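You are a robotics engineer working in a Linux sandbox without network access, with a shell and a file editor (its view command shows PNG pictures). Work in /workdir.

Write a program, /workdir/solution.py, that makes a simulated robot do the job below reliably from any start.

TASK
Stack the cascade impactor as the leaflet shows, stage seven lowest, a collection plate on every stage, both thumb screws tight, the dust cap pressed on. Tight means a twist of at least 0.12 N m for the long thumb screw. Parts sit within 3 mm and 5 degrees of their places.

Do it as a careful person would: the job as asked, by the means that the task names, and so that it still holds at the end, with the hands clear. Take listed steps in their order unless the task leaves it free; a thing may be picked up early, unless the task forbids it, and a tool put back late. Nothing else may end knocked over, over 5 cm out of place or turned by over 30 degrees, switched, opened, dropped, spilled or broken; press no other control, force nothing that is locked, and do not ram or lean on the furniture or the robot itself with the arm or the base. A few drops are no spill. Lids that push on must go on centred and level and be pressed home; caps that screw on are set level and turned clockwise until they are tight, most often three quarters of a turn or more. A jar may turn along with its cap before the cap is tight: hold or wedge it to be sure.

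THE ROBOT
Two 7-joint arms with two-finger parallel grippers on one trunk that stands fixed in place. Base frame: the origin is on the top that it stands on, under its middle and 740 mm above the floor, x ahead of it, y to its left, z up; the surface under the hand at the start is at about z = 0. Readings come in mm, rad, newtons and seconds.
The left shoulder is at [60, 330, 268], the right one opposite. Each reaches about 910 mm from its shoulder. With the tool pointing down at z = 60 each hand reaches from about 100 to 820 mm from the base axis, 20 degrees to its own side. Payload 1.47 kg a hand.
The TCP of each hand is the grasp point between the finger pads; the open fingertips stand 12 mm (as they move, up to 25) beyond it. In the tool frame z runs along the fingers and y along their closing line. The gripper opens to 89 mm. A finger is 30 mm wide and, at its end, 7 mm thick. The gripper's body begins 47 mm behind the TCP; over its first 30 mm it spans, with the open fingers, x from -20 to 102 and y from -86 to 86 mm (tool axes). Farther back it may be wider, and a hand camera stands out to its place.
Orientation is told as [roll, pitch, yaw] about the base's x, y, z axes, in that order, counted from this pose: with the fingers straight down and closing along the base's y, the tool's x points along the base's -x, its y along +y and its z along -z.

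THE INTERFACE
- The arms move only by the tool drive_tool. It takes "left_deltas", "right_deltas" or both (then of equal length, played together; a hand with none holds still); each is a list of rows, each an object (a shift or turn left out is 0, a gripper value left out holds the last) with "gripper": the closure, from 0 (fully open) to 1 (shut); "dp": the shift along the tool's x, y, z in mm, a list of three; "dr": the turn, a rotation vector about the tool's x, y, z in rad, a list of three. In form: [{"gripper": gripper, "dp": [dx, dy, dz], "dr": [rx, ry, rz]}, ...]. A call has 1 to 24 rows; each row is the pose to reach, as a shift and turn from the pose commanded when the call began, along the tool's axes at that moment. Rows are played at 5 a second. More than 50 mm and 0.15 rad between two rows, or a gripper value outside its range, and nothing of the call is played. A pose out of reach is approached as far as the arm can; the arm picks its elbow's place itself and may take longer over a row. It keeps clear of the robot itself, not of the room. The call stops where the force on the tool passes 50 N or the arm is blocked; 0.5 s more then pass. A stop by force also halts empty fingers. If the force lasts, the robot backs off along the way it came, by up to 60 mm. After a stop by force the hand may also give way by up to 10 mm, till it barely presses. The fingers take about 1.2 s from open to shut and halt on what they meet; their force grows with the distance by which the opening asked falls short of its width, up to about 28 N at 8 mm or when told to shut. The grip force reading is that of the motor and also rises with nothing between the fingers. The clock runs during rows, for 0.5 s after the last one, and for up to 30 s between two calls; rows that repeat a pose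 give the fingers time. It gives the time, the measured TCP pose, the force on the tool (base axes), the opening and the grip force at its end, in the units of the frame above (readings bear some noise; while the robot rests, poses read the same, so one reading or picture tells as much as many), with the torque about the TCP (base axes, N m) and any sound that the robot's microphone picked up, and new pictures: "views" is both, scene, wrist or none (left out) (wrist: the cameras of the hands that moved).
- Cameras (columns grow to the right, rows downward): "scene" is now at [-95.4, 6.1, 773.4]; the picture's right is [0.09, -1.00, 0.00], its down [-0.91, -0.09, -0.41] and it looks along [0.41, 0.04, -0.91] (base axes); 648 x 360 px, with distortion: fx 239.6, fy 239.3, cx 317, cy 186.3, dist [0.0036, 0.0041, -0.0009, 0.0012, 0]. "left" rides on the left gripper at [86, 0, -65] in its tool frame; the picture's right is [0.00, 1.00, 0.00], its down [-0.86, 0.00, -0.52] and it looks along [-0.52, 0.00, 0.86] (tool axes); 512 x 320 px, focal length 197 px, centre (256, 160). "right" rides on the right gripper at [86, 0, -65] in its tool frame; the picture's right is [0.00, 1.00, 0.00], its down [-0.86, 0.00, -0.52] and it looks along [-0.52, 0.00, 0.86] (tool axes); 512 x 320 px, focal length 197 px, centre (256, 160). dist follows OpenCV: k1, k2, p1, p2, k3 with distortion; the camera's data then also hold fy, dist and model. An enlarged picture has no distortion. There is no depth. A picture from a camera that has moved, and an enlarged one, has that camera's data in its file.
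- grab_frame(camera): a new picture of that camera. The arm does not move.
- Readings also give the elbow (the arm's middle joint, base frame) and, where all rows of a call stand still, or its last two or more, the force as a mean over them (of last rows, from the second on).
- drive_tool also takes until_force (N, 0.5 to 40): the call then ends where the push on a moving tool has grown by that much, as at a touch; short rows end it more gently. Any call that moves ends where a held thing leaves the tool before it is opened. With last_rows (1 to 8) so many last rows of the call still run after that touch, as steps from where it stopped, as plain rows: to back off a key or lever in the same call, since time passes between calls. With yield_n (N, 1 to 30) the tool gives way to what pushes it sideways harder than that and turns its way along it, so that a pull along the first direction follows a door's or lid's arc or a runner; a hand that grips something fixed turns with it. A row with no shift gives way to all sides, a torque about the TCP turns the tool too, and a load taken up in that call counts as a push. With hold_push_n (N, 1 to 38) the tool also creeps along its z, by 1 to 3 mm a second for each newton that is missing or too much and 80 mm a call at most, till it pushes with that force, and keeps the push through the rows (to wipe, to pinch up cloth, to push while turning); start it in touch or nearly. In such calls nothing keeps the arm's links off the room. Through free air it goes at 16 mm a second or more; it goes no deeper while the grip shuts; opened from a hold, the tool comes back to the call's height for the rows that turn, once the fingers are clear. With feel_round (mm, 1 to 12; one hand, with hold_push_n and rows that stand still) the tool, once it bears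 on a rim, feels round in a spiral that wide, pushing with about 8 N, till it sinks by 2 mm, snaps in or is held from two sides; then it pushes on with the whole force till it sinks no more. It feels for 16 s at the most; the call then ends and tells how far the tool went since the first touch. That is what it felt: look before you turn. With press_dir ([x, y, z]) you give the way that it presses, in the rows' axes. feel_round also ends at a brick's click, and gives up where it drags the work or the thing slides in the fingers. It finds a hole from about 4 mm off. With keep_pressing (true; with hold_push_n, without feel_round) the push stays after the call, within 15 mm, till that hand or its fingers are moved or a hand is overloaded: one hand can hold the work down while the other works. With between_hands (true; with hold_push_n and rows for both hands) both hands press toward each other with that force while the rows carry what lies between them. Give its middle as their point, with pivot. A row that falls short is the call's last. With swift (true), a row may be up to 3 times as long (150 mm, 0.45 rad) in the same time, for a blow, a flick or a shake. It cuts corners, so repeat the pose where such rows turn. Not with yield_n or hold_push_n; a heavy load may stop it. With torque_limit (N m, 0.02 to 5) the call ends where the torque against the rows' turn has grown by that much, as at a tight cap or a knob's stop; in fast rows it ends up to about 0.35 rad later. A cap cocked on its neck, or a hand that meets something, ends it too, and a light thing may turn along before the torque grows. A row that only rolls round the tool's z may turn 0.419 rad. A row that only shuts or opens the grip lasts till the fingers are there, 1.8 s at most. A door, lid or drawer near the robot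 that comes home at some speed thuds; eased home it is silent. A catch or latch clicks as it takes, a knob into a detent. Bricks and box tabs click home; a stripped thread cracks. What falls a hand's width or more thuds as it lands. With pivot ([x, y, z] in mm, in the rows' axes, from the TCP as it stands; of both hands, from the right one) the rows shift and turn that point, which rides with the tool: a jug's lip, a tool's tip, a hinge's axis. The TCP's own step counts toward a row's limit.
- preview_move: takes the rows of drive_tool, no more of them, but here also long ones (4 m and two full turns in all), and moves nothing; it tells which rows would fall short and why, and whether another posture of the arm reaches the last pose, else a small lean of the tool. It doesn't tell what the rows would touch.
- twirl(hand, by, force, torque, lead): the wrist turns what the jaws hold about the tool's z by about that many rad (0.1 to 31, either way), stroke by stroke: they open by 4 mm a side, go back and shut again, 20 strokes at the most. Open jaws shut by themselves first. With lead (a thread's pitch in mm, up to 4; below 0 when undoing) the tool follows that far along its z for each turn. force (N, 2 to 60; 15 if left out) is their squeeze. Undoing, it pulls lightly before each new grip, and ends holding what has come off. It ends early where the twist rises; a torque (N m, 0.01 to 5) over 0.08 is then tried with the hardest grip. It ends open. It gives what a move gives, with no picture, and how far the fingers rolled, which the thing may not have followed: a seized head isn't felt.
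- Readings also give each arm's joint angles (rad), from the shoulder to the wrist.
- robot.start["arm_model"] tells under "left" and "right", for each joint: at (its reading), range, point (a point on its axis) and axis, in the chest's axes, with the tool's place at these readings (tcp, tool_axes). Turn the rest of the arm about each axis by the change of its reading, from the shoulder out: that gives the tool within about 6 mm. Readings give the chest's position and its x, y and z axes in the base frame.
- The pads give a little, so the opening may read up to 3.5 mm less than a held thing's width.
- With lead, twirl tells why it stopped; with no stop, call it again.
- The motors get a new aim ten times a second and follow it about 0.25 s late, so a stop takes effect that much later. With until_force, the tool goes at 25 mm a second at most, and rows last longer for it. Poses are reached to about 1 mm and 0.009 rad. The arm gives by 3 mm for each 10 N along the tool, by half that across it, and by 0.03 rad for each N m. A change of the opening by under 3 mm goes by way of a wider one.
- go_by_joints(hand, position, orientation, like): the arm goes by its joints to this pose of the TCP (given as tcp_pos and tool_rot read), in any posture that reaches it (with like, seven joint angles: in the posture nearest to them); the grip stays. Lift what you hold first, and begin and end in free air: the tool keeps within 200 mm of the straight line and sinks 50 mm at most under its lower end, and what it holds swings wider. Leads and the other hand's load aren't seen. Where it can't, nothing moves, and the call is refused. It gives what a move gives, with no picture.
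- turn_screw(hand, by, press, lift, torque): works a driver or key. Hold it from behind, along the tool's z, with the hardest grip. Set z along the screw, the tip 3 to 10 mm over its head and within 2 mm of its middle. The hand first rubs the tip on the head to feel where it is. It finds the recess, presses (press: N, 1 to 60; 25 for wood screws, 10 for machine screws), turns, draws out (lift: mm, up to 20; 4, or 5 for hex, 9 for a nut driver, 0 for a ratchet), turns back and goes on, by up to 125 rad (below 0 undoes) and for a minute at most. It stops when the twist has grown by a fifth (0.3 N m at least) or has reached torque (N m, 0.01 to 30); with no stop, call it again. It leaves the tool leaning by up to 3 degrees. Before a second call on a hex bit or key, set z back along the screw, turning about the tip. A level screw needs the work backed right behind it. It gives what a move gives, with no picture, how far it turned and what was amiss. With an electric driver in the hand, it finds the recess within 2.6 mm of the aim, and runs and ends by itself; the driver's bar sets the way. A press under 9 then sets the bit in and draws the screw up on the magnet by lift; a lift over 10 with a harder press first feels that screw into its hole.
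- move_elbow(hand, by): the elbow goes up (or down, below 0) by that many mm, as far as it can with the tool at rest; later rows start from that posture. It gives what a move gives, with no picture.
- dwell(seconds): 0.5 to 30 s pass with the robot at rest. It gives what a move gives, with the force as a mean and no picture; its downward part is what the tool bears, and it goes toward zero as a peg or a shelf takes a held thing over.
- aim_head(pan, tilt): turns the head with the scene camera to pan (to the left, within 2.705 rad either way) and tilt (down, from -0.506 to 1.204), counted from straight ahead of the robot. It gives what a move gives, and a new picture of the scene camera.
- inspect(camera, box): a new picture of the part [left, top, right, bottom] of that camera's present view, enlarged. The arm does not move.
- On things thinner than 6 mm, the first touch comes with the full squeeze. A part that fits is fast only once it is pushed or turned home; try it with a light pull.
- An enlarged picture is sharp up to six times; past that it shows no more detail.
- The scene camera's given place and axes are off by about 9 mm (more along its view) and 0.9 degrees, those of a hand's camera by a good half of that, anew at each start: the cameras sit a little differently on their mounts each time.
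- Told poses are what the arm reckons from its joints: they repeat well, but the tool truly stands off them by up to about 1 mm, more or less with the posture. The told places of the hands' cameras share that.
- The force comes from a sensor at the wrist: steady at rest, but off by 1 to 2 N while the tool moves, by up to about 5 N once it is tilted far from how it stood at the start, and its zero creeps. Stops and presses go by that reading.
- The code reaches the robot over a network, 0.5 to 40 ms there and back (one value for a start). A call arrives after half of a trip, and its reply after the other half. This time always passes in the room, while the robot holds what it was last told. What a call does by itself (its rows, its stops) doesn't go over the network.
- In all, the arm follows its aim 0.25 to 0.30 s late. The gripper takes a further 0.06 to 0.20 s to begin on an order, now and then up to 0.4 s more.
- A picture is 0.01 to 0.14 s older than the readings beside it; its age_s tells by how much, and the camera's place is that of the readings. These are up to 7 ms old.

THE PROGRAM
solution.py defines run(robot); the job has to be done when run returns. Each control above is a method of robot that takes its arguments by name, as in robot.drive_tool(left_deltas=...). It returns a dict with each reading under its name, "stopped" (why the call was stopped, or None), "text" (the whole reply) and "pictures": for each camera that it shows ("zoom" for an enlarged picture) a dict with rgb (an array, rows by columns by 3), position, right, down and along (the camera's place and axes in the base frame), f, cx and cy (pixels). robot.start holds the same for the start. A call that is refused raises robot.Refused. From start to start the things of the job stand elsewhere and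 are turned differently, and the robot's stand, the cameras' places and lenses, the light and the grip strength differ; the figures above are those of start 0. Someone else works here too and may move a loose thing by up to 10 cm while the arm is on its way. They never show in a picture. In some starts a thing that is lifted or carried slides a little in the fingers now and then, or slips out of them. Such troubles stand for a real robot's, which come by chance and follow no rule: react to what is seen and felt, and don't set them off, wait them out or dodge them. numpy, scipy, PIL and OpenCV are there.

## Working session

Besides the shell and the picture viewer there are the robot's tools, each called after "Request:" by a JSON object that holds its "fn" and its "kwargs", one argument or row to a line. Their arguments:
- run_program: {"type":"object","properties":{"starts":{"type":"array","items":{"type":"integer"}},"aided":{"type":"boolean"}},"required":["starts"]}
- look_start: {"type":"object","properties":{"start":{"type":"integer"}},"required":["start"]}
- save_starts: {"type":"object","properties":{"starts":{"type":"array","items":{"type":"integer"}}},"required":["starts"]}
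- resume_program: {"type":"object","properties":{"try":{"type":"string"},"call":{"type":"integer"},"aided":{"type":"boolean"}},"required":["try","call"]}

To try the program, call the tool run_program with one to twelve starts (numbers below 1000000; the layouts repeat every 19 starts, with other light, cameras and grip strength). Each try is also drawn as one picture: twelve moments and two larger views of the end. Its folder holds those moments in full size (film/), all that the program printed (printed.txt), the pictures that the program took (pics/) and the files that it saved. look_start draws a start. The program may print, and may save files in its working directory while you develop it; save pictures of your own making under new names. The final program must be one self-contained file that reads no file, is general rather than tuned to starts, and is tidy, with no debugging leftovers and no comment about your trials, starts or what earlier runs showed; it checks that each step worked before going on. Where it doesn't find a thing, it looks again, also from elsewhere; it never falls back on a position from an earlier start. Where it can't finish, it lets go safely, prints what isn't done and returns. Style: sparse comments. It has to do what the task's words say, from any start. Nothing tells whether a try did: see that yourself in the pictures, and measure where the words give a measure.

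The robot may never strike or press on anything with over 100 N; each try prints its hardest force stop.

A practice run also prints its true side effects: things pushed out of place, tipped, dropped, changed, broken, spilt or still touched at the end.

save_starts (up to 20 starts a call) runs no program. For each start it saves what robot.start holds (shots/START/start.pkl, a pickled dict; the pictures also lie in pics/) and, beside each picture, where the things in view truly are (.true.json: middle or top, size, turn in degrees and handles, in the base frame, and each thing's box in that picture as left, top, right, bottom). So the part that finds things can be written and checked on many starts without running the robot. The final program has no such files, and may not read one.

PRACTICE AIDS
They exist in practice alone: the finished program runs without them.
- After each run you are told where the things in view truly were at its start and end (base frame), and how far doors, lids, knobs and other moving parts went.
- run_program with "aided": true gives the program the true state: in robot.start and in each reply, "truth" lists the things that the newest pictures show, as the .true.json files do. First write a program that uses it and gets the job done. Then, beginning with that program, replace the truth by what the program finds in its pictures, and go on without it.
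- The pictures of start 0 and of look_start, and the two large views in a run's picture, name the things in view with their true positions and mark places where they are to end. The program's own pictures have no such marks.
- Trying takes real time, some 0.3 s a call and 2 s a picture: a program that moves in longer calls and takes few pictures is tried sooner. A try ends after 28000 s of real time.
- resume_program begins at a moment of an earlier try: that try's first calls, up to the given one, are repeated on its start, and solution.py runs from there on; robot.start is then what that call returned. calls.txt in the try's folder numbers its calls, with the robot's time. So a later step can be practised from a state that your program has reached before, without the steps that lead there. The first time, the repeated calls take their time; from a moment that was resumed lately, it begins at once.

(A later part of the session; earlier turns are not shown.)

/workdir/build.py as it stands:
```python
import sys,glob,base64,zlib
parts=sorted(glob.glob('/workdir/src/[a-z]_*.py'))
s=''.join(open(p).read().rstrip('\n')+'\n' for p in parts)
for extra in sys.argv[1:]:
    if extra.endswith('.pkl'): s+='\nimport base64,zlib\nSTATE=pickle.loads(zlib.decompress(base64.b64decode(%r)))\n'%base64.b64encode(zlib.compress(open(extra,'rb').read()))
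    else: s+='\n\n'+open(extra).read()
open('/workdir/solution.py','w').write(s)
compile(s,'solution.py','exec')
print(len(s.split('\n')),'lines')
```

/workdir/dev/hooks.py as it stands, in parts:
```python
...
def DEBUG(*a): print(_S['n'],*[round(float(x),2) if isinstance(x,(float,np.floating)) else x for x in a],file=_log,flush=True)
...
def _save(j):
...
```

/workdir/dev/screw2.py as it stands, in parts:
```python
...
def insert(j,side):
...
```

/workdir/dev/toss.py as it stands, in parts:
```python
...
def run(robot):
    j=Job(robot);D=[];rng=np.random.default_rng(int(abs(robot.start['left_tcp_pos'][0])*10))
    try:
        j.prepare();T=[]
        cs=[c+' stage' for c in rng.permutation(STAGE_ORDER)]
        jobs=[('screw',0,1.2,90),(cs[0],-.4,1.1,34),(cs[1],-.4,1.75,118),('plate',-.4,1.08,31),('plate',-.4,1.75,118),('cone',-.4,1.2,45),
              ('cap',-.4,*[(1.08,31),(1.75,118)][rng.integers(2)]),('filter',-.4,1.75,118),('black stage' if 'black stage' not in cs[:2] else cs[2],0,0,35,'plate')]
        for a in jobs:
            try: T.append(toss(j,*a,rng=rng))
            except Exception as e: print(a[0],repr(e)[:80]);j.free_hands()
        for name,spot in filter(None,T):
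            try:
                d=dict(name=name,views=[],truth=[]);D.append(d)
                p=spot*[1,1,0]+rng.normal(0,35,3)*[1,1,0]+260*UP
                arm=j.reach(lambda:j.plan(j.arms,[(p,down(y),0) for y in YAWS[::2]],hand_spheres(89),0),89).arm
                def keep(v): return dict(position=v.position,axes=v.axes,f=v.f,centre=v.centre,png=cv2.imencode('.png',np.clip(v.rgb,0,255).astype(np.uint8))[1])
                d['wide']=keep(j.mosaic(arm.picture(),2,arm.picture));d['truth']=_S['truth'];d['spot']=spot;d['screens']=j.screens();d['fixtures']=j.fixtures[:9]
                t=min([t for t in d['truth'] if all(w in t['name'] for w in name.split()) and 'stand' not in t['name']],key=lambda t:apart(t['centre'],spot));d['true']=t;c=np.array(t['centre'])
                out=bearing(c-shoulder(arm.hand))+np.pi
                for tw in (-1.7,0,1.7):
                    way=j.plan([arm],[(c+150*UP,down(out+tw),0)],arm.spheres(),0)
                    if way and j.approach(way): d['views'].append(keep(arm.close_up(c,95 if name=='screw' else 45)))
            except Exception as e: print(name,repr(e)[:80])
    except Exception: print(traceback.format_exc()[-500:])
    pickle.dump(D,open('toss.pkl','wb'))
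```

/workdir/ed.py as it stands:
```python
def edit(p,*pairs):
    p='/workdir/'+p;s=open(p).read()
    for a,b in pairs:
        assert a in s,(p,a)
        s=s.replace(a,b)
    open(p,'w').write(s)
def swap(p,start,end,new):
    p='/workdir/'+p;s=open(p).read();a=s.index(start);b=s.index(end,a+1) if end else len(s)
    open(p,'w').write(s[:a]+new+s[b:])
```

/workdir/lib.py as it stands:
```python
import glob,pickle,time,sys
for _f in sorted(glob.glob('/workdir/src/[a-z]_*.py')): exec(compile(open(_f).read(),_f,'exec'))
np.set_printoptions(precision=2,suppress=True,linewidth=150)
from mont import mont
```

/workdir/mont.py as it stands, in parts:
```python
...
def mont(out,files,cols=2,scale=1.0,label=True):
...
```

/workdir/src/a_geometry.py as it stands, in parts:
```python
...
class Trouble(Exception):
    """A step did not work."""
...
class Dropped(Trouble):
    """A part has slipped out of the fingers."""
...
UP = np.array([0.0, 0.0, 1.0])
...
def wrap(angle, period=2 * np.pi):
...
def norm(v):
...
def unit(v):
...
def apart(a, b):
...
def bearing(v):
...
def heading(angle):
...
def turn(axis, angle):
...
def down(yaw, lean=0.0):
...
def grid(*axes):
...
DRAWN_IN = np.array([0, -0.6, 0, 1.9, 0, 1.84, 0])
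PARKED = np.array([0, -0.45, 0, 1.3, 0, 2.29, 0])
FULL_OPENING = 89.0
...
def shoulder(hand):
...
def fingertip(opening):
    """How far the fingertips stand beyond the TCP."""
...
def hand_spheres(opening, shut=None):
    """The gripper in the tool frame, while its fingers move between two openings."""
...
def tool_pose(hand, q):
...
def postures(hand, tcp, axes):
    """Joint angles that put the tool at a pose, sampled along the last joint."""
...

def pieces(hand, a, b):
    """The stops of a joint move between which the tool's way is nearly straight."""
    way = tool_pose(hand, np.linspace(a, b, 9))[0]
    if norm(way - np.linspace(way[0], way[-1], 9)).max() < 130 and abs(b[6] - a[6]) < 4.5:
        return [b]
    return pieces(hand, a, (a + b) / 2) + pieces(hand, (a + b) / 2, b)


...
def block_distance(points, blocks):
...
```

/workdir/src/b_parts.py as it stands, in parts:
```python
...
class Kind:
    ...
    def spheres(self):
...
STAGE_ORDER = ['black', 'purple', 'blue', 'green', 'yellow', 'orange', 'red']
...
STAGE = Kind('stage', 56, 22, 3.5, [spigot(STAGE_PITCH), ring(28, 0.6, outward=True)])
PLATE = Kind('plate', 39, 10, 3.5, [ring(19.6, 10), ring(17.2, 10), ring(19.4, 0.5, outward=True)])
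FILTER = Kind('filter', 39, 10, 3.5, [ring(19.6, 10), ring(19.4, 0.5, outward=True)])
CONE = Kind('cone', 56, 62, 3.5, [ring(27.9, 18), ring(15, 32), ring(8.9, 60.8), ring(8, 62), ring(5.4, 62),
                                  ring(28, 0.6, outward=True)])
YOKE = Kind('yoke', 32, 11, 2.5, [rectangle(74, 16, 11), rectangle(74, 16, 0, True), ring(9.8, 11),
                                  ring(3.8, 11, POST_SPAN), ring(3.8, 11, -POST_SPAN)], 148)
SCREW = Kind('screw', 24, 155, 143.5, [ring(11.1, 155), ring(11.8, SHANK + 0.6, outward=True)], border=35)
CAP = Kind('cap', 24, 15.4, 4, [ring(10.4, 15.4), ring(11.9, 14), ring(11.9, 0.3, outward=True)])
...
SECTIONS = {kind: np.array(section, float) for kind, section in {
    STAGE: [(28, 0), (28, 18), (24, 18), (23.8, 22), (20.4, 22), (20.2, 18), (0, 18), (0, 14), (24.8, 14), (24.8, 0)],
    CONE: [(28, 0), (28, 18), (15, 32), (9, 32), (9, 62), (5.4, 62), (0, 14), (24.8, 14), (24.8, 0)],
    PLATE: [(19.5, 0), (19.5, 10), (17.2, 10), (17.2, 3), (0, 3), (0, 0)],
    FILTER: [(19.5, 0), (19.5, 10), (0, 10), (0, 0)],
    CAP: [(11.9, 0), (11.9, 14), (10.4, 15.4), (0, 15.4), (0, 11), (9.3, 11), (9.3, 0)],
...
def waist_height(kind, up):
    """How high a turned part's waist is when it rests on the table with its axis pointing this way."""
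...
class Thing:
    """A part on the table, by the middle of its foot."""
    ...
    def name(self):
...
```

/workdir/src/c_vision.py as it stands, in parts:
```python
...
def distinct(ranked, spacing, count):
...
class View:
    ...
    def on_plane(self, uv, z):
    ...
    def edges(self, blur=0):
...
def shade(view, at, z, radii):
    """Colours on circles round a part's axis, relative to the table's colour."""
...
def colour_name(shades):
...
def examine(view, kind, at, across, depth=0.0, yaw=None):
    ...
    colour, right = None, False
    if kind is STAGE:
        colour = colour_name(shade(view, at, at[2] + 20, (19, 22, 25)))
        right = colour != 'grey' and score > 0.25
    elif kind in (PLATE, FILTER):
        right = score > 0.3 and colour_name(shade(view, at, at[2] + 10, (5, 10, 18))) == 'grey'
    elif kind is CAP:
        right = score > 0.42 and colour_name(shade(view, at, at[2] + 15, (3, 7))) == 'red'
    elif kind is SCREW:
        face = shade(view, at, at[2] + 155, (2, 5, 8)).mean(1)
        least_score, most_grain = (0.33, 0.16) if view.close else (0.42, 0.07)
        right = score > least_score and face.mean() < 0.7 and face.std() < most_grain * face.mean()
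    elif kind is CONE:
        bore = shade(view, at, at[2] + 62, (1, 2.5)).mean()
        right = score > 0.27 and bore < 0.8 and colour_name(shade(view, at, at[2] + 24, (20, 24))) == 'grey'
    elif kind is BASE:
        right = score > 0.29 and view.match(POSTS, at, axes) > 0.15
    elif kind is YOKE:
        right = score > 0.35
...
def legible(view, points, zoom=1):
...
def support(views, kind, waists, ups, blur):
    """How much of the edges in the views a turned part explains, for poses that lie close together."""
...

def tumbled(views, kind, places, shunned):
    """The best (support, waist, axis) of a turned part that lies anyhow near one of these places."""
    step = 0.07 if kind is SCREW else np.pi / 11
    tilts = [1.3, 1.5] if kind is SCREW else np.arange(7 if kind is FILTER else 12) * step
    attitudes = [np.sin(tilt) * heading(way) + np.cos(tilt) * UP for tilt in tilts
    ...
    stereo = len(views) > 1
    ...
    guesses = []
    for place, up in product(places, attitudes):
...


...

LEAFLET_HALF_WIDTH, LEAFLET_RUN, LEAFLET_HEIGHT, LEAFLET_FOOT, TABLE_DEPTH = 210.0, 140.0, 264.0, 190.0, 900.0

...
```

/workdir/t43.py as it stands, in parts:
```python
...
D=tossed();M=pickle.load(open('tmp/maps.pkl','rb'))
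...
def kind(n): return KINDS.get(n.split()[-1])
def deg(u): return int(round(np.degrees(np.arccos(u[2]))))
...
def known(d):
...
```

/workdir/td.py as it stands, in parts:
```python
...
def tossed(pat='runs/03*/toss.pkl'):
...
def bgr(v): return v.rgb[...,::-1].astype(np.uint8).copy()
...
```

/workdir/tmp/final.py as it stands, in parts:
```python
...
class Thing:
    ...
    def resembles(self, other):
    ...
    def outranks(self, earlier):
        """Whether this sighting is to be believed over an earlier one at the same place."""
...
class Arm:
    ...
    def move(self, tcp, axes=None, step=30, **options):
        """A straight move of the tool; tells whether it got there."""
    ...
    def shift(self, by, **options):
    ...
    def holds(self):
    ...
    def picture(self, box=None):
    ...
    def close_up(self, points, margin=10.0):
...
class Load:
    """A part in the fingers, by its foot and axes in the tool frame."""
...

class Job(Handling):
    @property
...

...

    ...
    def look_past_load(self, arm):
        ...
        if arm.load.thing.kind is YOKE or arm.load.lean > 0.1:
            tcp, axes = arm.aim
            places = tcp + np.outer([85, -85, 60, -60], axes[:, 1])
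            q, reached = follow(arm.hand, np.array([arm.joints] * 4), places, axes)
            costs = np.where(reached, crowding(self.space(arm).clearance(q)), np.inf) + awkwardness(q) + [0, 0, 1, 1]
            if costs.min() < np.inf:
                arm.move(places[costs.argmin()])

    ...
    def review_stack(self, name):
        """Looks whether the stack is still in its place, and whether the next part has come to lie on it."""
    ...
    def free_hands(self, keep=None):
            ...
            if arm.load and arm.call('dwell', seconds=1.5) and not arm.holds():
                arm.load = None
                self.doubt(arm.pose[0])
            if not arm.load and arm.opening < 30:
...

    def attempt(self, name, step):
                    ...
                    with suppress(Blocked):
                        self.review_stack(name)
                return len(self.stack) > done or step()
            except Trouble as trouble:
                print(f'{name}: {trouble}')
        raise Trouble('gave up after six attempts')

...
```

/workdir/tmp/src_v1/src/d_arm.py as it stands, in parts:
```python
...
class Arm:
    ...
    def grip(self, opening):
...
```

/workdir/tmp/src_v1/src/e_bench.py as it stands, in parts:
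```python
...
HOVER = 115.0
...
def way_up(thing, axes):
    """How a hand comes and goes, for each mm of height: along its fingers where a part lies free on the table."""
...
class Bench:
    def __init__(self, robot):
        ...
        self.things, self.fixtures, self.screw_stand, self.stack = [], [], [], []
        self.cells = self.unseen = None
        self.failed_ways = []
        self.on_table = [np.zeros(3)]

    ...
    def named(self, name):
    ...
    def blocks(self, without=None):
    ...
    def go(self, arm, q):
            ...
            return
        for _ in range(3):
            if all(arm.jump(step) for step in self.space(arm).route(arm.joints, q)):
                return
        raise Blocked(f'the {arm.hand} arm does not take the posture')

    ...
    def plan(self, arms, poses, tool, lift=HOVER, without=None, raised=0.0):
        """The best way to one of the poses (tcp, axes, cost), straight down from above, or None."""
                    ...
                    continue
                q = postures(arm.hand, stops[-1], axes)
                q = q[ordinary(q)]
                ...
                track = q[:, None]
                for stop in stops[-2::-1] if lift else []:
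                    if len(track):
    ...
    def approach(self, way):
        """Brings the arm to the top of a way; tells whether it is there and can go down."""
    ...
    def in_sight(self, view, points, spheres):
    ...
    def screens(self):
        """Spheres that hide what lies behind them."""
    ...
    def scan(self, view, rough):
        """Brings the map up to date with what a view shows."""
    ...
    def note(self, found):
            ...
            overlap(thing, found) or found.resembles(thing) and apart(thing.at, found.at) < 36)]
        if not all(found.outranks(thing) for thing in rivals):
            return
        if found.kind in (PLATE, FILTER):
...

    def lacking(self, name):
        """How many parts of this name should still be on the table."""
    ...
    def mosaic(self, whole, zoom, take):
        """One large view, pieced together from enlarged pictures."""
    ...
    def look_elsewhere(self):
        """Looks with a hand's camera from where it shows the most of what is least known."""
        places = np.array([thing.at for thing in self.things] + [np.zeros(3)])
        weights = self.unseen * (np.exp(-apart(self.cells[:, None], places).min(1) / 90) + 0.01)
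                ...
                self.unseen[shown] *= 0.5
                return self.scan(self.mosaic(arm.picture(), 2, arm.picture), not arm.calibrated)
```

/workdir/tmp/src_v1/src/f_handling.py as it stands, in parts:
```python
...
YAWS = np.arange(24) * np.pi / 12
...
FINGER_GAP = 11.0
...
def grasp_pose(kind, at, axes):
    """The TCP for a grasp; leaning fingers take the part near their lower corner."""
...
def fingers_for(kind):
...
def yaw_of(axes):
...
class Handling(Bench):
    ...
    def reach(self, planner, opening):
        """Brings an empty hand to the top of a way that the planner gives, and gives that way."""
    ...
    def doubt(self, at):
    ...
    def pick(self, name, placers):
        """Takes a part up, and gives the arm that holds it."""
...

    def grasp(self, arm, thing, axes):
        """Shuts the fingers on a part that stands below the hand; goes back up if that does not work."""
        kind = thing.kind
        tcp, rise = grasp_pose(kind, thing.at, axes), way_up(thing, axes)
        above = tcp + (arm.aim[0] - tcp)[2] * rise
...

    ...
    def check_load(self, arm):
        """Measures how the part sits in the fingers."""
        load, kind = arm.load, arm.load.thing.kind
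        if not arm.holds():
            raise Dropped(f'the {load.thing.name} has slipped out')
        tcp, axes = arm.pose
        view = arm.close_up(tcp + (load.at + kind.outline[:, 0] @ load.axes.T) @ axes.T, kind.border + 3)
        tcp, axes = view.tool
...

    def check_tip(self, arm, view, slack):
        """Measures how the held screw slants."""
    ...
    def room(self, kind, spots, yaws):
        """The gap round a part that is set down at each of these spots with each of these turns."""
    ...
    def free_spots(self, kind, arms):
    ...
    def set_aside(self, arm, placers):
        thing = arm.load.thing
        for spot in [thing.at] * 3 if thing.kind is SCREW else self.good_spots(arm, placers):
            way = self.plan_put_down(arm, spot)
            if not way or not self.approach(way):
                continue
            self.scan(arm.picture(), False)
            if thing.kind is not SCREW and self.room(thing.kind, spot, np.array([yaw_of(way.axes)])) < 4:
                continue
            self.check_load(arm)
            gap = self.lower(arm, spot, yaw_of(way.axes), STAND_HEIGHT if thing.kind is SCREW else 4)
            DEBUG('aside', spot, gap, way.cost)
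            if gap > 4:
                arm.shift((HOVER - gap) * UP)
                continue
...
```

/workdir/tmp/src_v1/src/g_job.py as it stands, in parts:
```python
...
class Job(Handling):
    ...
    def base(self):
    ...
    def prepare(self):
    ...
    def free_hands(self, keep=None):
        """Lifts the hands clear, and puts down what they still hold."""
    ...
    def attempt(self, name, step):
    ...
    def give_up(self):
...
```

```bash
cd /workdir && git mv 2>/dev/null; mv src/g_job.py src/h_job.py && python3 - <<'E'
from ed import *
swap('src/c_vision.py','def tumbled(','LEAFLET_HALF_WIDTH, LEAFLET_RUN','''def tumbled(views, kind, at, others):
    """The best (support, waist, axis) of a turned part that lies anyhow near a place, but not at the other waists."""
    def best(waists, ups, blur):
        scores = support(views, kind, waists, ups, blur) * np.all(norm(waists[:, None] - others) > 9, 1)
        return np.c_[scores, waists, ups + 0 * waists][scores.argmax()]

    step = 0.07 if kind is SCREW else np.pi / 11
    tilts = [1.3, 1.5, 1.7] if kind is SCREW else np.arange(7 if kind is FILTER else 12) * step
    attitudes = [np.sin(tilt) * heading(way) + np.cos(tilt) * UP for tilt in tilts
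                 for way in np.linspace(0, 2 * np.pi, int(2 * np.pi * np.sin(tilt) / step) + 1, endpoint=False)]
    places = at * [1, 1, 0] + grid(*[np.arange(-36, 37, 3.0)] * 2, [0, 10, 21])
    guesses = np.array([best(places + waist_height(kind, up) * UP, up[None], 1.6) for up in attitudes])
    poses = distinct(guesses[np.argsort(-guesses[:, 0])] * [1, 1, 1, 1, 30, 30, 30], 13, 20)
    chance = np.random.default_rng(0)
    for pose, spread in product(poses, 2.5 * 0.8 ** np.arange(12)):
        shifts, turns = np.insert(chance.normal(0, spread, (2, 120, 3)), 0, 0, 1)
        pose[:] = best(pose[1:4] + shifts, unit(unit(pose[4:]) + 2 * turns / kind.size), spread / 2)
    DEBUG('poses', *[(round(p[0], 2), int(np.degrees(np.arccos(p[6])))) for p in poses[np.argsort(-poses[:, 0])[:8]]])
    return np.split(poses[poses[:, 0].argmax()], [1, 4])


def has_colour(view, at, thing):
    colour = thing.colour or {CAP: 'red', SCREW: 'black'}.get(thing.kind, 'grey')
    return colour_name(shade(view, at, at[2], (2, 4, 12))[:48]) == colour


def strays(view, thing, in_the_open):
    """Where something of a fallen part's size and colour lies on the open table, the likeliest place first."""
    uv = grid(*[np.arange(0, n, 4) + 1.5 for n in view.size])
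    ground, spots = view.on_plane(uv, 0), view.on_plane(uv, thing.kind.width / 3)
    shown = legible(view, ground)
    shown[shown] = in_the_open(ground[shown])
    mask = cv2.resize(shown.reshape(view.size // 4).T.astype(np.float32), tuple(view.size.tolist()))
    strong = view.edges(1) * (mask * (norm(view.edges(1)) > 0.45))[..., None]
    # unlike a shadow or the table's rim, a part has edges that run in all directions
    spread = thing.kind.width / 3 * view.f / view.position[2]
    clutter = cv2.GaussianBlur(norm(strong), (0, 0), spread) - norm(cv2.GaussianBlur(strong, (0, 0), spread))
    clutter = clutter[2::4, 2::4].T.ravel() * shown * spread
    likely = np.argsort(-clutter / (apart(spots, thing.at) + 200))[:1000]
    return distinct(np.array([at for at in spots[likely[clutter[likely] > 0.25]] if has_colour(view, at, thing)]), 45, 3)


''')
E
cat > t42.py <<'E'
from t43 import *
def f(k):
    d=D[k];t0=time.time();c=np.array(d['true']['centre']);K=kind(d['name']);B,sh=known(d)
    sh=np.reshape(sh,(-1,3))*[1,1,0]+K.waist*UP
    s,w,u=tumbled(d['views'],K,c+[22,-15,0],sh);th=Thing(K,c,0,d['name'].split()[0] if K is STAGE else None)
    s2,w2,u2=tumbled(d['views'],{STAGE:CONE,PLATE:CAP,FILTER:STAGE,CONE:PLATE}[K] if k%2 else {STAGE:PLATE,PLATE:CONE,FILTER:SCREW,CONE:STAGE}[K],c+[22,-15,0],np.vstack([sh,w]))
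    return f"{k} {d['name'][:9]:9} true {d['true']['tilt']:3} got {deg(u):3} {s[0]:.2f} off {w+u*(K.height/2-K.waist)-c} rest {w[2]-waist_height(K,u):.1f} col {sum(has_colour(v,w,th) for v in d['views'])}/{len(d['views'])} | wrong {s2[0]:.2f} {deg(u2)} {time.time()-t0:.0f}s"+(' BAD' if abs(deg(u)-d['true']['tilt'])>6 else '')
with Pool(2) as p:
    for r in p.imap(f,[d['k'] for d in D if d['views']]): print(r)
E
OMP_NUM_THREADS=1 timeout 570 python3 t42.py
```

```text
2 purple st true  33 got  33 0.33 off [-0.7   1.46  0.4 ] rest -0.1 col 3/3 | wrong 0.19 70 15s
5 yellow st true  34 got  34 0.40 off [1.04 0.4  0.11] rest 0.5 col 3/3 | wrong 0.16 142 20s
6 plate     true  40 got  39 0.44 off [-0.02  0.12  0.31] rest 0.2 col 3/3 | wrong 0.22 0 14s
7 green sta true  33 got  34 0.38 off [ 0.76 -0.34  0.07] rest -0.6 col 3/3 | wrong 0.12 13 19s
8 plate     true  40 got  41 0.48 off [ 0.69 -0.35  0.24] rest -0.3 col 3/3 | wrong 0.16 3 15s
9 cone      true 113 got 113 0.36 off [ 0.69 -0.03 -0.13] rest -0.7 col 3/3 | wrong 0.17 62 15s
11 orange st true  34 got  34 0.38 off [ 0.98 -0.18  0.56] rest -0.3 col 3/3 | wrong 0.16 140 20s
12 plate     true   0 got   0 0.56 off [-0.32 -0.25 -0.31] rest -0.4 col 3/3 | wrong 0.10 79 14s
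15 orange st true  30 got  30 0.35 off [-0.57 -0.09 -0.9 ] rest -1.4 col 3/3 | wrong 0.12 15 20s
18 red stage true  32 got  31 0.38 off [ 0.34  0.72 -0.58] rest -0.5 col 3/3 | wrong 0.16 146 16s
20 red stage true 180 got 179 0.39 off [-0.82  0.61 -0.12] rest -0.6 col 3/3 | wrong 0.14 10 16s
21 blue stag true 180 got 179 0.39 off [-0.99  0.9  -0.23] rest -0.7 col 3/3 | wrong 0.15 148 20s
22 plate     true   0 got   1 0.50 off [0.57 1.19 0.11] rest -0.1 col 3/3 | wrong 0.07 21 15s
23 plate     true   0 got   1 0.49 off [-1.55  0.4   0.19] rest -0.2 col 3/3 | wrong 0.19 50 9s
25 black sta true  13 got  13 0.39 off [ 0.45 -0.08 -0.18] rest -0.3 col 3/3 | wrong 0.12 135 21s
27 blue stag true 180 got 179 0.38 off [ 0.51  0.38 -0.42] rest -0.8 col 3/3 | wrong 0.14 134 21s
28 green sta true  90 got  90 0.37 off [0.25 0.42 0.04] rest -1.0 col 3/3 | wrong 0.22 87 15s
29 plate     true   0 got   1 0.49 off [ 0.17  0.6  -0.55] rest -0.8 col 3/3 | wrong 0.17 62 8s
30 plate     true   0 got   1 0.51 off [ 0.16  0.33 -0.38] rest -0.8 col 3/3 | wrong 0.07 23 15s
33 filter    true 180 got   3 0.42 off [ 0.73 -0.14 -1.76] rest -2.8 col 3/3 | wrong 0.09 16 14s BAD
34 black sta true  12 got  12 0.43 off [-0.68 -0.69 -0.83] rest -0.5 col 3/3 | wrong 0.16 14 14s
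36 yellow st true 180 got 180 0.40 off [-0.33 -0.53  0.13] rest -0.0 col 3/3 | wrong 0.14 10 14s
37 blue stag true 180 got 179 0.37 off [-0.46 -0.68 -0.33] rest -0.8 col 3/3 | wrong 0.15 146 18s
38 plate     true   0 got   0 0.50 off [-0.19 -0.32  0.45] rest 0.3 col 3/3 | wrong 0.15 18 13s
39 plate     true 180 got 179 0.29 off [-0.28 -0.04 -0.84] rest -1.3 col 3/3 | wrong 0.20 51 7s
42 filter    true   0 got   2 0.48 off [-0.05 -0.4  -0.42] rest -1.0 col 3/3 | wrong 0.07 88 17s
43 black sta true  11 got   9 0.33 off [-0.59 -0.35 -0.14] rest 0.6 col 3/3 | wrong 0.12 137 22s
45 purple st true 180 got 179 0.36 off [-0.23 -0.38 -0.47] rest -0.7 col 3/3 | wrong 0.14 133 22s
46 blue stag true 180 got 180 0.37 off [-0.46  0.39 -0.21] rest -0.4 col 3/3 | wrong 0.13 24 17s
47 plate     true   0 got   0 0.48 off [-0.41 -0.12  0.35] rest 0.3 col 3/3 | wrong 0.18 53 9s
48 plate     true   0 got   0 0.44 off [-0.49 -0.37  0.01] rest -0.2 col 3/3 | wrong 0.07 122 16s
51 black sta true  13 got  12 0.36 off [-0.35 -0.34 -0.15] rest 0.4 col 3/3 | wrong 0.11 137 21s
53 green sta true 180 got 179 0.35 off [-0.4   0.58  0.02] rest -0.5 col 3/3 | wrong 0.14 132 23s
54 blue stag true 180 got 179 0.39 off [-0.66  0.81 -0.56] rest -0.8 col 3/3 | wrong 0.13 9 16s
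55 plate     true   0 got   1 0.50 off [-0.06  0.18  0.11] rest -0.1 col 3/3 | wrong 0.20 50 9s
58 filter    true 180 got   3 0.45 off [-0.41  0.27 -0.95] rest -1.8 col 3/3 | wrong 0.08 94 17s BAD
59 black sta true  13 got  13 0.43 off [-0.09  0.33 -0.63] rest -0.7 col 3/3 | wrong 0.11 128 21s
60 blue stag true 180 got 179 0.37 off [0.07 0.56 0.66] rest 0.0 col 3/3 | wrong 0.15 32 16s
61 green sta true 180 got 179 0.37 off [0.71 0.85 0.84] rest 0.3 col 3/3 | wrong 0.14 145 22s
62 plate     true   0 got   1 0.52 off [-0.04  0.   -0.02] rest -0.4 col 3/3 | wrong 0.08 25 16s
63 plate     true   0 got   1 0.52 off [-0.2   0.67  0.01] rest -0.2 col 3/3 | wrong 0.18 35 9s
```

```bash
cd /workdir && python3 -c "
from td import *
D=tossed()
mont('tmp/m.png',[bgr(v) for k in (42,33,58) for v in D[k]['views'][:2]]+[bgr(D[39]['views'][0]),bgr(D[38]['views'][0])],4,.75)"
```

```text
(no output)
```

View /workdir/tmp/m.png

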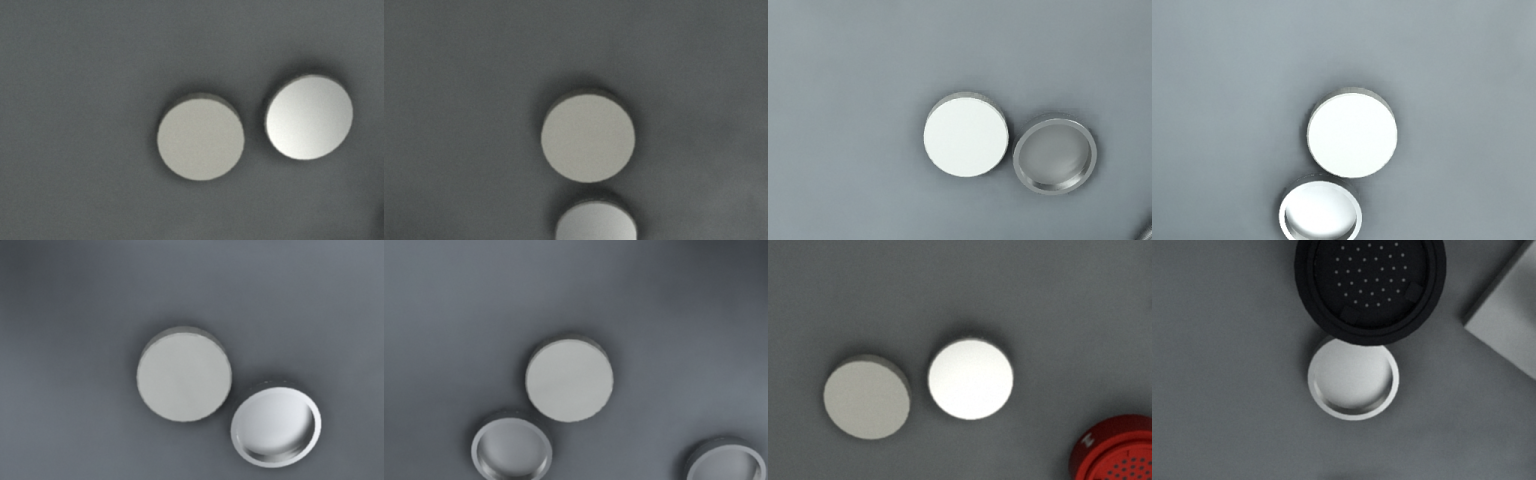

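```bash
cd /workdir && cat > src/g_recovery.py <<'E'


# ---------------------------------------------------------------- parts that have fallen

RIGHTING_LEANS = [-0.5, -0.25, 0.0, 0.25, 0.5, 0.75, 0.9, 1.02]
ON_ITS_SIDE = 1.62


def righting_grasps(thing, waist, up):
    """The (tcp, axes, cost, load) of grasps that stand a fallen part up, or else lay it on its side first."""
    kind, tip = thing.kind, fingertip(thing.kind.width)
    goals, least_lean = {0.0: 0.65}, RIGHTING_LEANS[0]
    if kind is SCREW:
        goals, least_lean = {0.0: 0.01}, -0.8
    elif up[2] < 0.3:
        goals.update({ON_ITS_SIDE: 0.04, -ON_ITS_SIDE: 0.04})
    contacts = grid(np.arange(-8, 9, 2.0), [0], tip - np.arange(-1, 8.0))
    corners = grid([-14, 14], [0], [tip])[:, None] - contacts
    grasps = []
    for yaw, lean, goal in product(bearing(up) + YAWS, RIGHTING_LEANS, goals):
        along, across, upward = up @ turn(2, yaw)
        needed = lean + wrap(goal - np.arctan2(along, upward))
        last_lean = np.clip(needed, least_lean, RIGHTING_LEANS[-1])
        short = needed - last_lean
        rest = waist_height(kind, turn(1, goal - short) @ UP)
        over_table = np.minimum(corners @ down(0, lean)[2] + waist[2], corners @ down(0, last_lean)[2] + rest).min(0)
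        hold = np.where(over_table > 1.5, tip - contacts[:, 2] - np.abs(contacts[:, 0]) / 4, -np.inf)
        if abs(across) < 0.12 and abs(short) < goals[goal] and hold.max() > -np.inf:
            axes = down(yaw, lean)
            tcp, level = waist - axes @ contacts[hold.argmax()], axes @ down(0, last_lean).T
            cost = abs(lean) + 1.5 * abs(last_lean) + 2 * abs(short) + 3 * abs(goal) + 4 * abs(across) - hold.max() / 8
            grasps.append((tcp, axes, cost, Load(thing, (tcp, axes), waist - rest * level[:, 2], level)))
    return sorted(grasps, key=lambda grasp: grasp[2])


class Recovery(Handling):
    def in_the_open(self, view, points):
        """Which points of the table a view shows with nothing known on them or before them."""
        clear = self.in_sight(view, points, self.screens() + [0, 0, 0, 3])
        for height in np.arange(0, 160, 12):
            clear &= block_distance(points + (view.position - points) * height / view.position[2], self.blocks()) > 8
        return clear

    def look_round(self, at):
        """Looks at a place from three sides; gives the waist and axis of the fallen part if it lies there."""
        kind, arms, yaws, views = self.fallen.kind, self.arms, YAWS, []
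        with suppress(Blocked):
            while len(views) < 3:
                poses = [(at + z * UP + 30 * heading(yaw), down(yaw), z / 100) for yaw in yaws for z in (150, 240)]
                way = self.reach(partial(self.plan, arms, poses, hand_spheres(FULL_OPENING), 0), FULL_OPENING)
                views.append(way.arm.close_up(at, 0.6 * kind.size + 25))
                arms, yaws = [way.arm], yaws[np.abs(wrap(yaws - yaw_of(way.axes))) > 1.4]
        if len(views) < 2:
            return None
        others = [t.at + t.kind.waist * UP for t in self.things + self.stack if t.kind.width == kind.width]
        score, waist, up = tumbled(views, kind, at, np.reshape(others, (-1, 3)))
        DEBUG('round', at, len(views), score, waist, up, [has_colour(view, waist, self.fallen) for view in views])
        if score < 0.24 or sum(has_colour(view, waist, self.fallen) for view in views) < 2:
            return None
        flat = np.sign(up[2]) * UP
        if up @ flat > 0.992 and waist[2] < waist_height(kind, flat) + 3:
            waist[2], up = waist_height(kind, flat), flat
        return waist, up

    def search(self):
        """Looks about for the fallen part; gives its waist and axis, unless it stands where it can be taken as it is."""
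        thing, tried = self.fallen, []
        self.unseen = np.maximum(self.unseen, np.exp(-apart(self.cells, self.fell_at) / 300))
        self.doubt(self.fell_at)
        for _ in range(4):
            view = self.look_elsewhere()
            if not view or len(self.named(thing.name)) >= self.lacking(thing.name):
                break
            for at in strays(view, thing, self.fell_at, partial(self.in_the_open, view)):
                pose = all(apart(at, place) > 30 for place in tried) and self.look_round(at)
                if pose:
                    return pose
                tried.append(at)
        return None

    def take_fallen(self, waist, up):
        """Lifts the fallen part, and gives the arm that holds it."""
        kind = self.fallen.kind
        grasps, lift = righting_grasps(self.fallen, waist, up), max(HOVER, kind.size + 35)
        planner = partial(self.plan, self.arms, [grasp[:3] for grasp in grasps], fingers_for(kind), lift)
        way = self.reach(planner, kind.width + FINGER_GAP)
        DEBUG('righting', way.arm.hand, way.cost, len(grasps), grasps[0][2], np.arcsin(way.axes[2, 0]), next(load for tcp, _, _, load in grasps if tcp is way.tcp).lean, way.postures[0])
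        if not self.grasp(way.arm, Thing(kind, waist), way.axes, way.tcp):
            self.failed_ways.append(way)
            raise Trouble(f'the fallen {self.fallen.name} could not be taken up')
        way.arm.load = next(load for tcp, _, _, load in grasps if tcp is way.tcp)
        way.arm.shift(lift * UP, step=12)
        return way.arm

    def recover(self):
        """Finds the part that has slipped out of the fingers, and stands it up where it has toppled."""
        thing, pose = self.fallen, self.search()
        for _ in range(6):
            if not pose:
                break
            waist, up = pose
            if up[2] == 1:
                self.things.append(Thing(thing.kind, waist * [1, 1, 0], colour=thing.colour))
                break
            arm = self.take_fallen(waist, up)
            if thing.kind is SCREW:
                break
            self.set_aside(arm, {})
            self.fell_at = self.things.pop().at
            pose = self.look_round(self.fell_at + thing.kind.waist * UP) or self.search()
        else:
            raise Trouble(f'the {thing.name} does not stay upright')
        self.fallen = None
E
python3 - <<'E'
from ed import *
edit('src/c_vision.py',("def strays(view, thing, in_the_open):","def strays(view, thing, near, in_the_open):"),
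("""    likely = np.argsort(-clutter / (apart(spots, thing.at) + 200))[:1000]
    return distinct(np.array([at for at in spots[likely[clutter[likely] > 0.25]] if has_colour(view, at, thing)]), 45, 3)
""","""    likely = np.argsort(-clutter / (apart(spots, near) + 200))[:1000]
    spots = spots[likely[clutter[likely] > 0.25]]
    return distinct(spots[[has_colour(view, at, thing) for at in spots]], 45, 3)
"""))
edit('src/a_geometry.py',('''def pieces(hand, a, b):''','''def eased(axes):
    """Tool axes from which a joint move can start, or at which it can end: not leaning too far."""
    return axes if axes[2, 2] < -0.67 else axes @ turn(1, -0.3 * np.sign(axes[2, 0]))


def pieces(hand, a, b):'''))
edit('src/e_bench.py',
("        self.cells = self.unseen = None\n","        self.cells = self.unseen = self.fallen = self.fell_at = None\n"),
("""            return
        for _ in range(3):
            if all(arm.jump""","""            return
        tcp, axes = arm.aim
        if eased(axes) is not axes:
            arm.move(tcp, eased(axes))
        for _ in range(3):
            if all(arm.jump"""),
("q = postures(arm.hand, stops[-1], axes)","q = postures(arm.hand, stops[-1], eased(axes))"),
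("for stop in stops[-2::-1] if lift else []:","for stop in stops[-2 if eased(axes) is axes else -1::-1] if lift else []:"),
("""        if not all(found.outranks(thing) for thing in rivals):
""","""        if self.fallen and found.resembles(self.fallen) and found.kind is not SCREW:
            if not any(found.resembles(thing) for thing in rivals):
                return
        if not all(found.outranks(thing) for thing in rivals):
"""),
('''        """Looks with a hand's camera from where it shows the most of what is least known."""
        places = np.array([thing.at for thing in self.things] + [np.zeros(3)])''','''        """Looks with a hand's camera from where it shows the most of what is least known; gives the view."""
        places = np.array([thing.at for thing in self.things] + self.on_table)'''),
("""                return self.scan(self.mosaic(arm.picture(), 2, arm.picture), not arm.calibrated)""","""                view = self.mosaic(arm.picture(), 2, arm.picture)
                self.scan(view, not arm.calibrated)
                return view
        return None"""))
edit('src/f_handling.py',
("def grasp(self, arm, thing, axes):","def grasp(self, arm, thing, axes, tcp=None):"),
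("tcp, rise = grasp_pose(kind, thing.at, axes), way_up(thing, axes)","tcp, rise = grasp_pose(kind, thing.at, axes) if tcp is None else tcp, way_up(thing, axes)"),
('''        """Measures how the part sits in the fingers."""
        load, kind = arm.load, arm.load.thing.kind
        if not arm.holds():
            raise Dropped(f'the {load.thing.name} has slipped out')
        tcp, axes = arm.pose
''','''        thing = arm.load.thing
        if not arm.holds():
            raise Dropped(f'the {thing.name} has slipped out')
        if thing is not self.fallen and arm.load.lean > -0.55:
            self.measure_load(arm)
        if thing.kind is SCREW:
            self.check_tip(arm, arm.close_up(arm.pose[0] + arm.pose[1] @ arm.load.at, 30), 22)

    def measure_load(self, arm):
        """Measures how the part sits in the fingers."""
        load, kind = arm.load, arm.load.thing.kind
        tcp, axes = arm.pose
'''),
("""        if kind is SCREW:
            self.check_tip(arm, arm.close_up(at, 30), 22)
""",""))
edit('src/h_job.py',("class Job(Handling):","class Job(Recovery):"),
("""                arm.load = None
                self.doubt(arm.pose[0])""","""                if arm.load.thing.kind in SECTIONS:
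                    self.fallen, self.fell_at = arm.load.thing, arm.pose[0]
                arm.load = None
                self.doubt(arm.pose[0])"""),
("""                        self.review_stack(name)
""","""                        self.review_stack(name)
                if self.fallen:
                    self.recover()
"""))
E
python3 - <<'E'
import sys;sys.path.insert(0,'/workdir')
from lib import *
for q in (PARKED,DRAWN_IN): print(tool_pose('left',q)[1][2])
E
cd /workdir; python3 final.py tmp/x.py; cat lint.py | head -30
```

```text
[ 0.  0. -1.]
[ 0.  0. -1.]
tmp/x.py 2226 lines; long: [1732]
import ast,builtins,sys,re,symtable
s=open(sys.argv[1] if len(sys.argv)>1 else 'solution.py').read()
top=symtable.symtable(s,'s','exec')
g={x.get_name() for x in top.get_symbols() if x.is_assigned() or x.is_imported() or x.is_namespace()}|set(dir(builtins))
def walk(t):
    for x in t.get_symbols():
        if x.is_global() and x.is_referenced() and x.get_name() not in g: print('undefined',t.get_name(),x.get_name())
        if t.get_type()=='function' and x.is_local() and not x.is_referenced() and not x.get_name().startswith(('_','.')) and x.get_name()!='self':
            def used(u): return any((x.get_name() in c.get_identifiers()) or used(c) for c in u.get_children())
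            if not used(t): print('unused local',t.get_name(),x.get_name())
    for c in t.get_children(): walk(c)
walk(top)
tree=ast.parse(s)
names=[n.name for n in ast.walk(tree) if isinstance(n,(ast.FunctionDef,ast.ClassDef))]+[x.get_name() for x in top.get_symbols() if x.is_assigned() or x.is_imported()]
for n in set(names):
    if len(re.findall(r'\b'+re.escape(n)+r'\b',s))<2: print('unused',n)
defs=set(names)|{n.attr for n in ast.walk(tree) if isinstance(n,ast.Attribute) and isinstance(n.ctx,ast.Store)}
for n in ast.walk(tree):
    if isinstance(n,ast.Attribute) and isinstance(n.value,ast.Name) and n.value.id in('self','arm','job','thing','view','way','load','kind','other','base','cone','yoke','screw') and n.attr not in defs: print('attr',n.lineno,n.value.id,n.attr)
for i,l in enumerate(s.split('\n')):
    if len(l)>120 and 'DEBUG' not in l: print('long',i+1,len(l))
```

```bash
cd /workdir && python3 - <<'E'
from ed import *
edit('src/g_recovery.py',('''"""Looks about for the fallen part; gives its waist and axis, unless it stands where it can be taken as it is."""''','''"""Looks about for the fallen part and gives its waist and axis, unless it stands ready to be taken."""'''))
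E
cat > dev/toss2.py <<'E'
def toss(j,name,lean,height,onto,rng):
    arm=j.pick(name,{(a,0.):0 for a in j.arms});kind=arm.load.thing.kind
    waist=arm.load.at+arm.load.axes[:,2]*(kind.bite+4)
    if onto:
        c=[t for t in j.things if t.kind.name==onto and 200<apart(t.at,shoulder(arm.hand))<680 and apart(t.at,j.base.at)>130]
        t=c[rng.integers(len(c))]
        spots=t.at+(t.kind.width/2+rng.uniform(3,10))*heading(rng.uniform(0,7,12))
    else: spots=j.free_spots(YOKE if kind is SCREW else STAGE,[arm])
    for spot in spots:
        for yaw in rng.uniform(0,7,10):
            ax=down(yaw,lean);tcp=spot+height*UP-ax@waist+(40*heading(yaw) if kind is SCREW else 0)
            if kind is SCREW and j.room(YOKE,spot,np.array([yaw]))<0: continue
            way=j.plan([arm],[(tcp,ax,0)],arm.spheres() if kind is SCREW else hand_spheres(kind.width),120)
            if way and way.cost<2.5 and j.approach(way):
                arm.move(tcp,step=10,until_force=8)
                arm.grip(kind.width+25);th,arm.load=arm.load.thing,None;arm.shift(130*UP);j.fallen,j.fell_at=th,arm.pose[0]+rng.normal(0,40,3);return
    j.set_aside(arm,{})
def flip(j,name,steps,rng):
    c=j.named(name);th=c[rng.integers(len(c))];j.things.remove(th);j.fallen,j.fell_at=th,th.at
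    for _ in range(steps):
        w,u=j.look_round(j.fell_at+th.kind.waist*UP)
        j.set_aside(j.take_fallen(w,-u),{});j.fell_at=j.things.pop().at
_lr=Recovery.look_round
def lr(j,at):
    _S['truth']=[];r=_lr(j,at);name=j.fallen.name
    c=[t for t in _S['truth'] if all(w in t['name'] for w in name.split()) and 'stand' not in t['name']]
    t=min(c,key=lambda t:apart(t['centre'],at)) if c else None
    m=f" {t and t['tilt']}/{r and int(np.degrees(np.arccos(r[1][2])))}"+(f"(d{apart(t['centre'],at):.0f})" if t and not r else '');print(m,end='');DEBUG('TRUE',m,t)
    return r
Recovery.look_round=lr
def run(robot):
    j=Job(robot);rng=np.random.default_rng(int(abs(robot.start['left_tcp_pos'][0])*10))
    try:
        j.prepare()
        cs=[c+' stage' for c in rng.permutation(STAGE_ORDER[1:])];cs.insert(rng.integers(3),'black stage')
        jobs=[(toss,'screw',.8,118,None),(flip,'cone',1),(flip,'cap',rng.integers(1,3)),(flip,cs[0],2),(flip,'plate',2),(toss,cs[1],0,42,'stage'),(toss,'plate',0,42,'stage')]
        for k in rng.permutation(len(jobs))[:5]:
            f,*a=jobs[k];print('\n'+a[0],f.__name__,end='');DEBUG('=====',a)
            try: f(j,*a,rng)
            except Exception as e: print(' SETUP',repr(e)[:60],end='');j.free_hands()
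            print(' |',end='');DEBUG('----- recover')
            try:
                j.attempt(a[0],lambda:0)
                j.free_hands()
                print(' ok',end='')
            except Trouble as e: print(' FAIL',e,end='');j.fallen=None;j.give_up()
    except Exception: print(traceback.format_exc()[-600:])
    _save(None)
E
python3 build.py dev/hooks.py dev/toss2.py && python3 lint.py tmp/x.py
```

```text
2361 lines
unused local arm_spheres frames
unused local arm_spheres points
unused local arm_spheres mirror
unused local follow points
unused local rectangle outward
unused local rectangle pitch
unused local grain points
unused local shade at
unused local shade z
unused local shade around
unused local detect suits
unused local detect foot
unused local tumbled places
unused local leaflet_blocks at
unused local leaflet_blocks yaw
unused local named name
unused local blocks without
unused local calibrate outward
unused local calibrate tcp
unused local plan_release at
unused local free_spots hull
unused local good_spots there
unused local stacked kind
unused local ease_base blocks
unused local ease_base rim
unused local lambda side
long 1732 121
```

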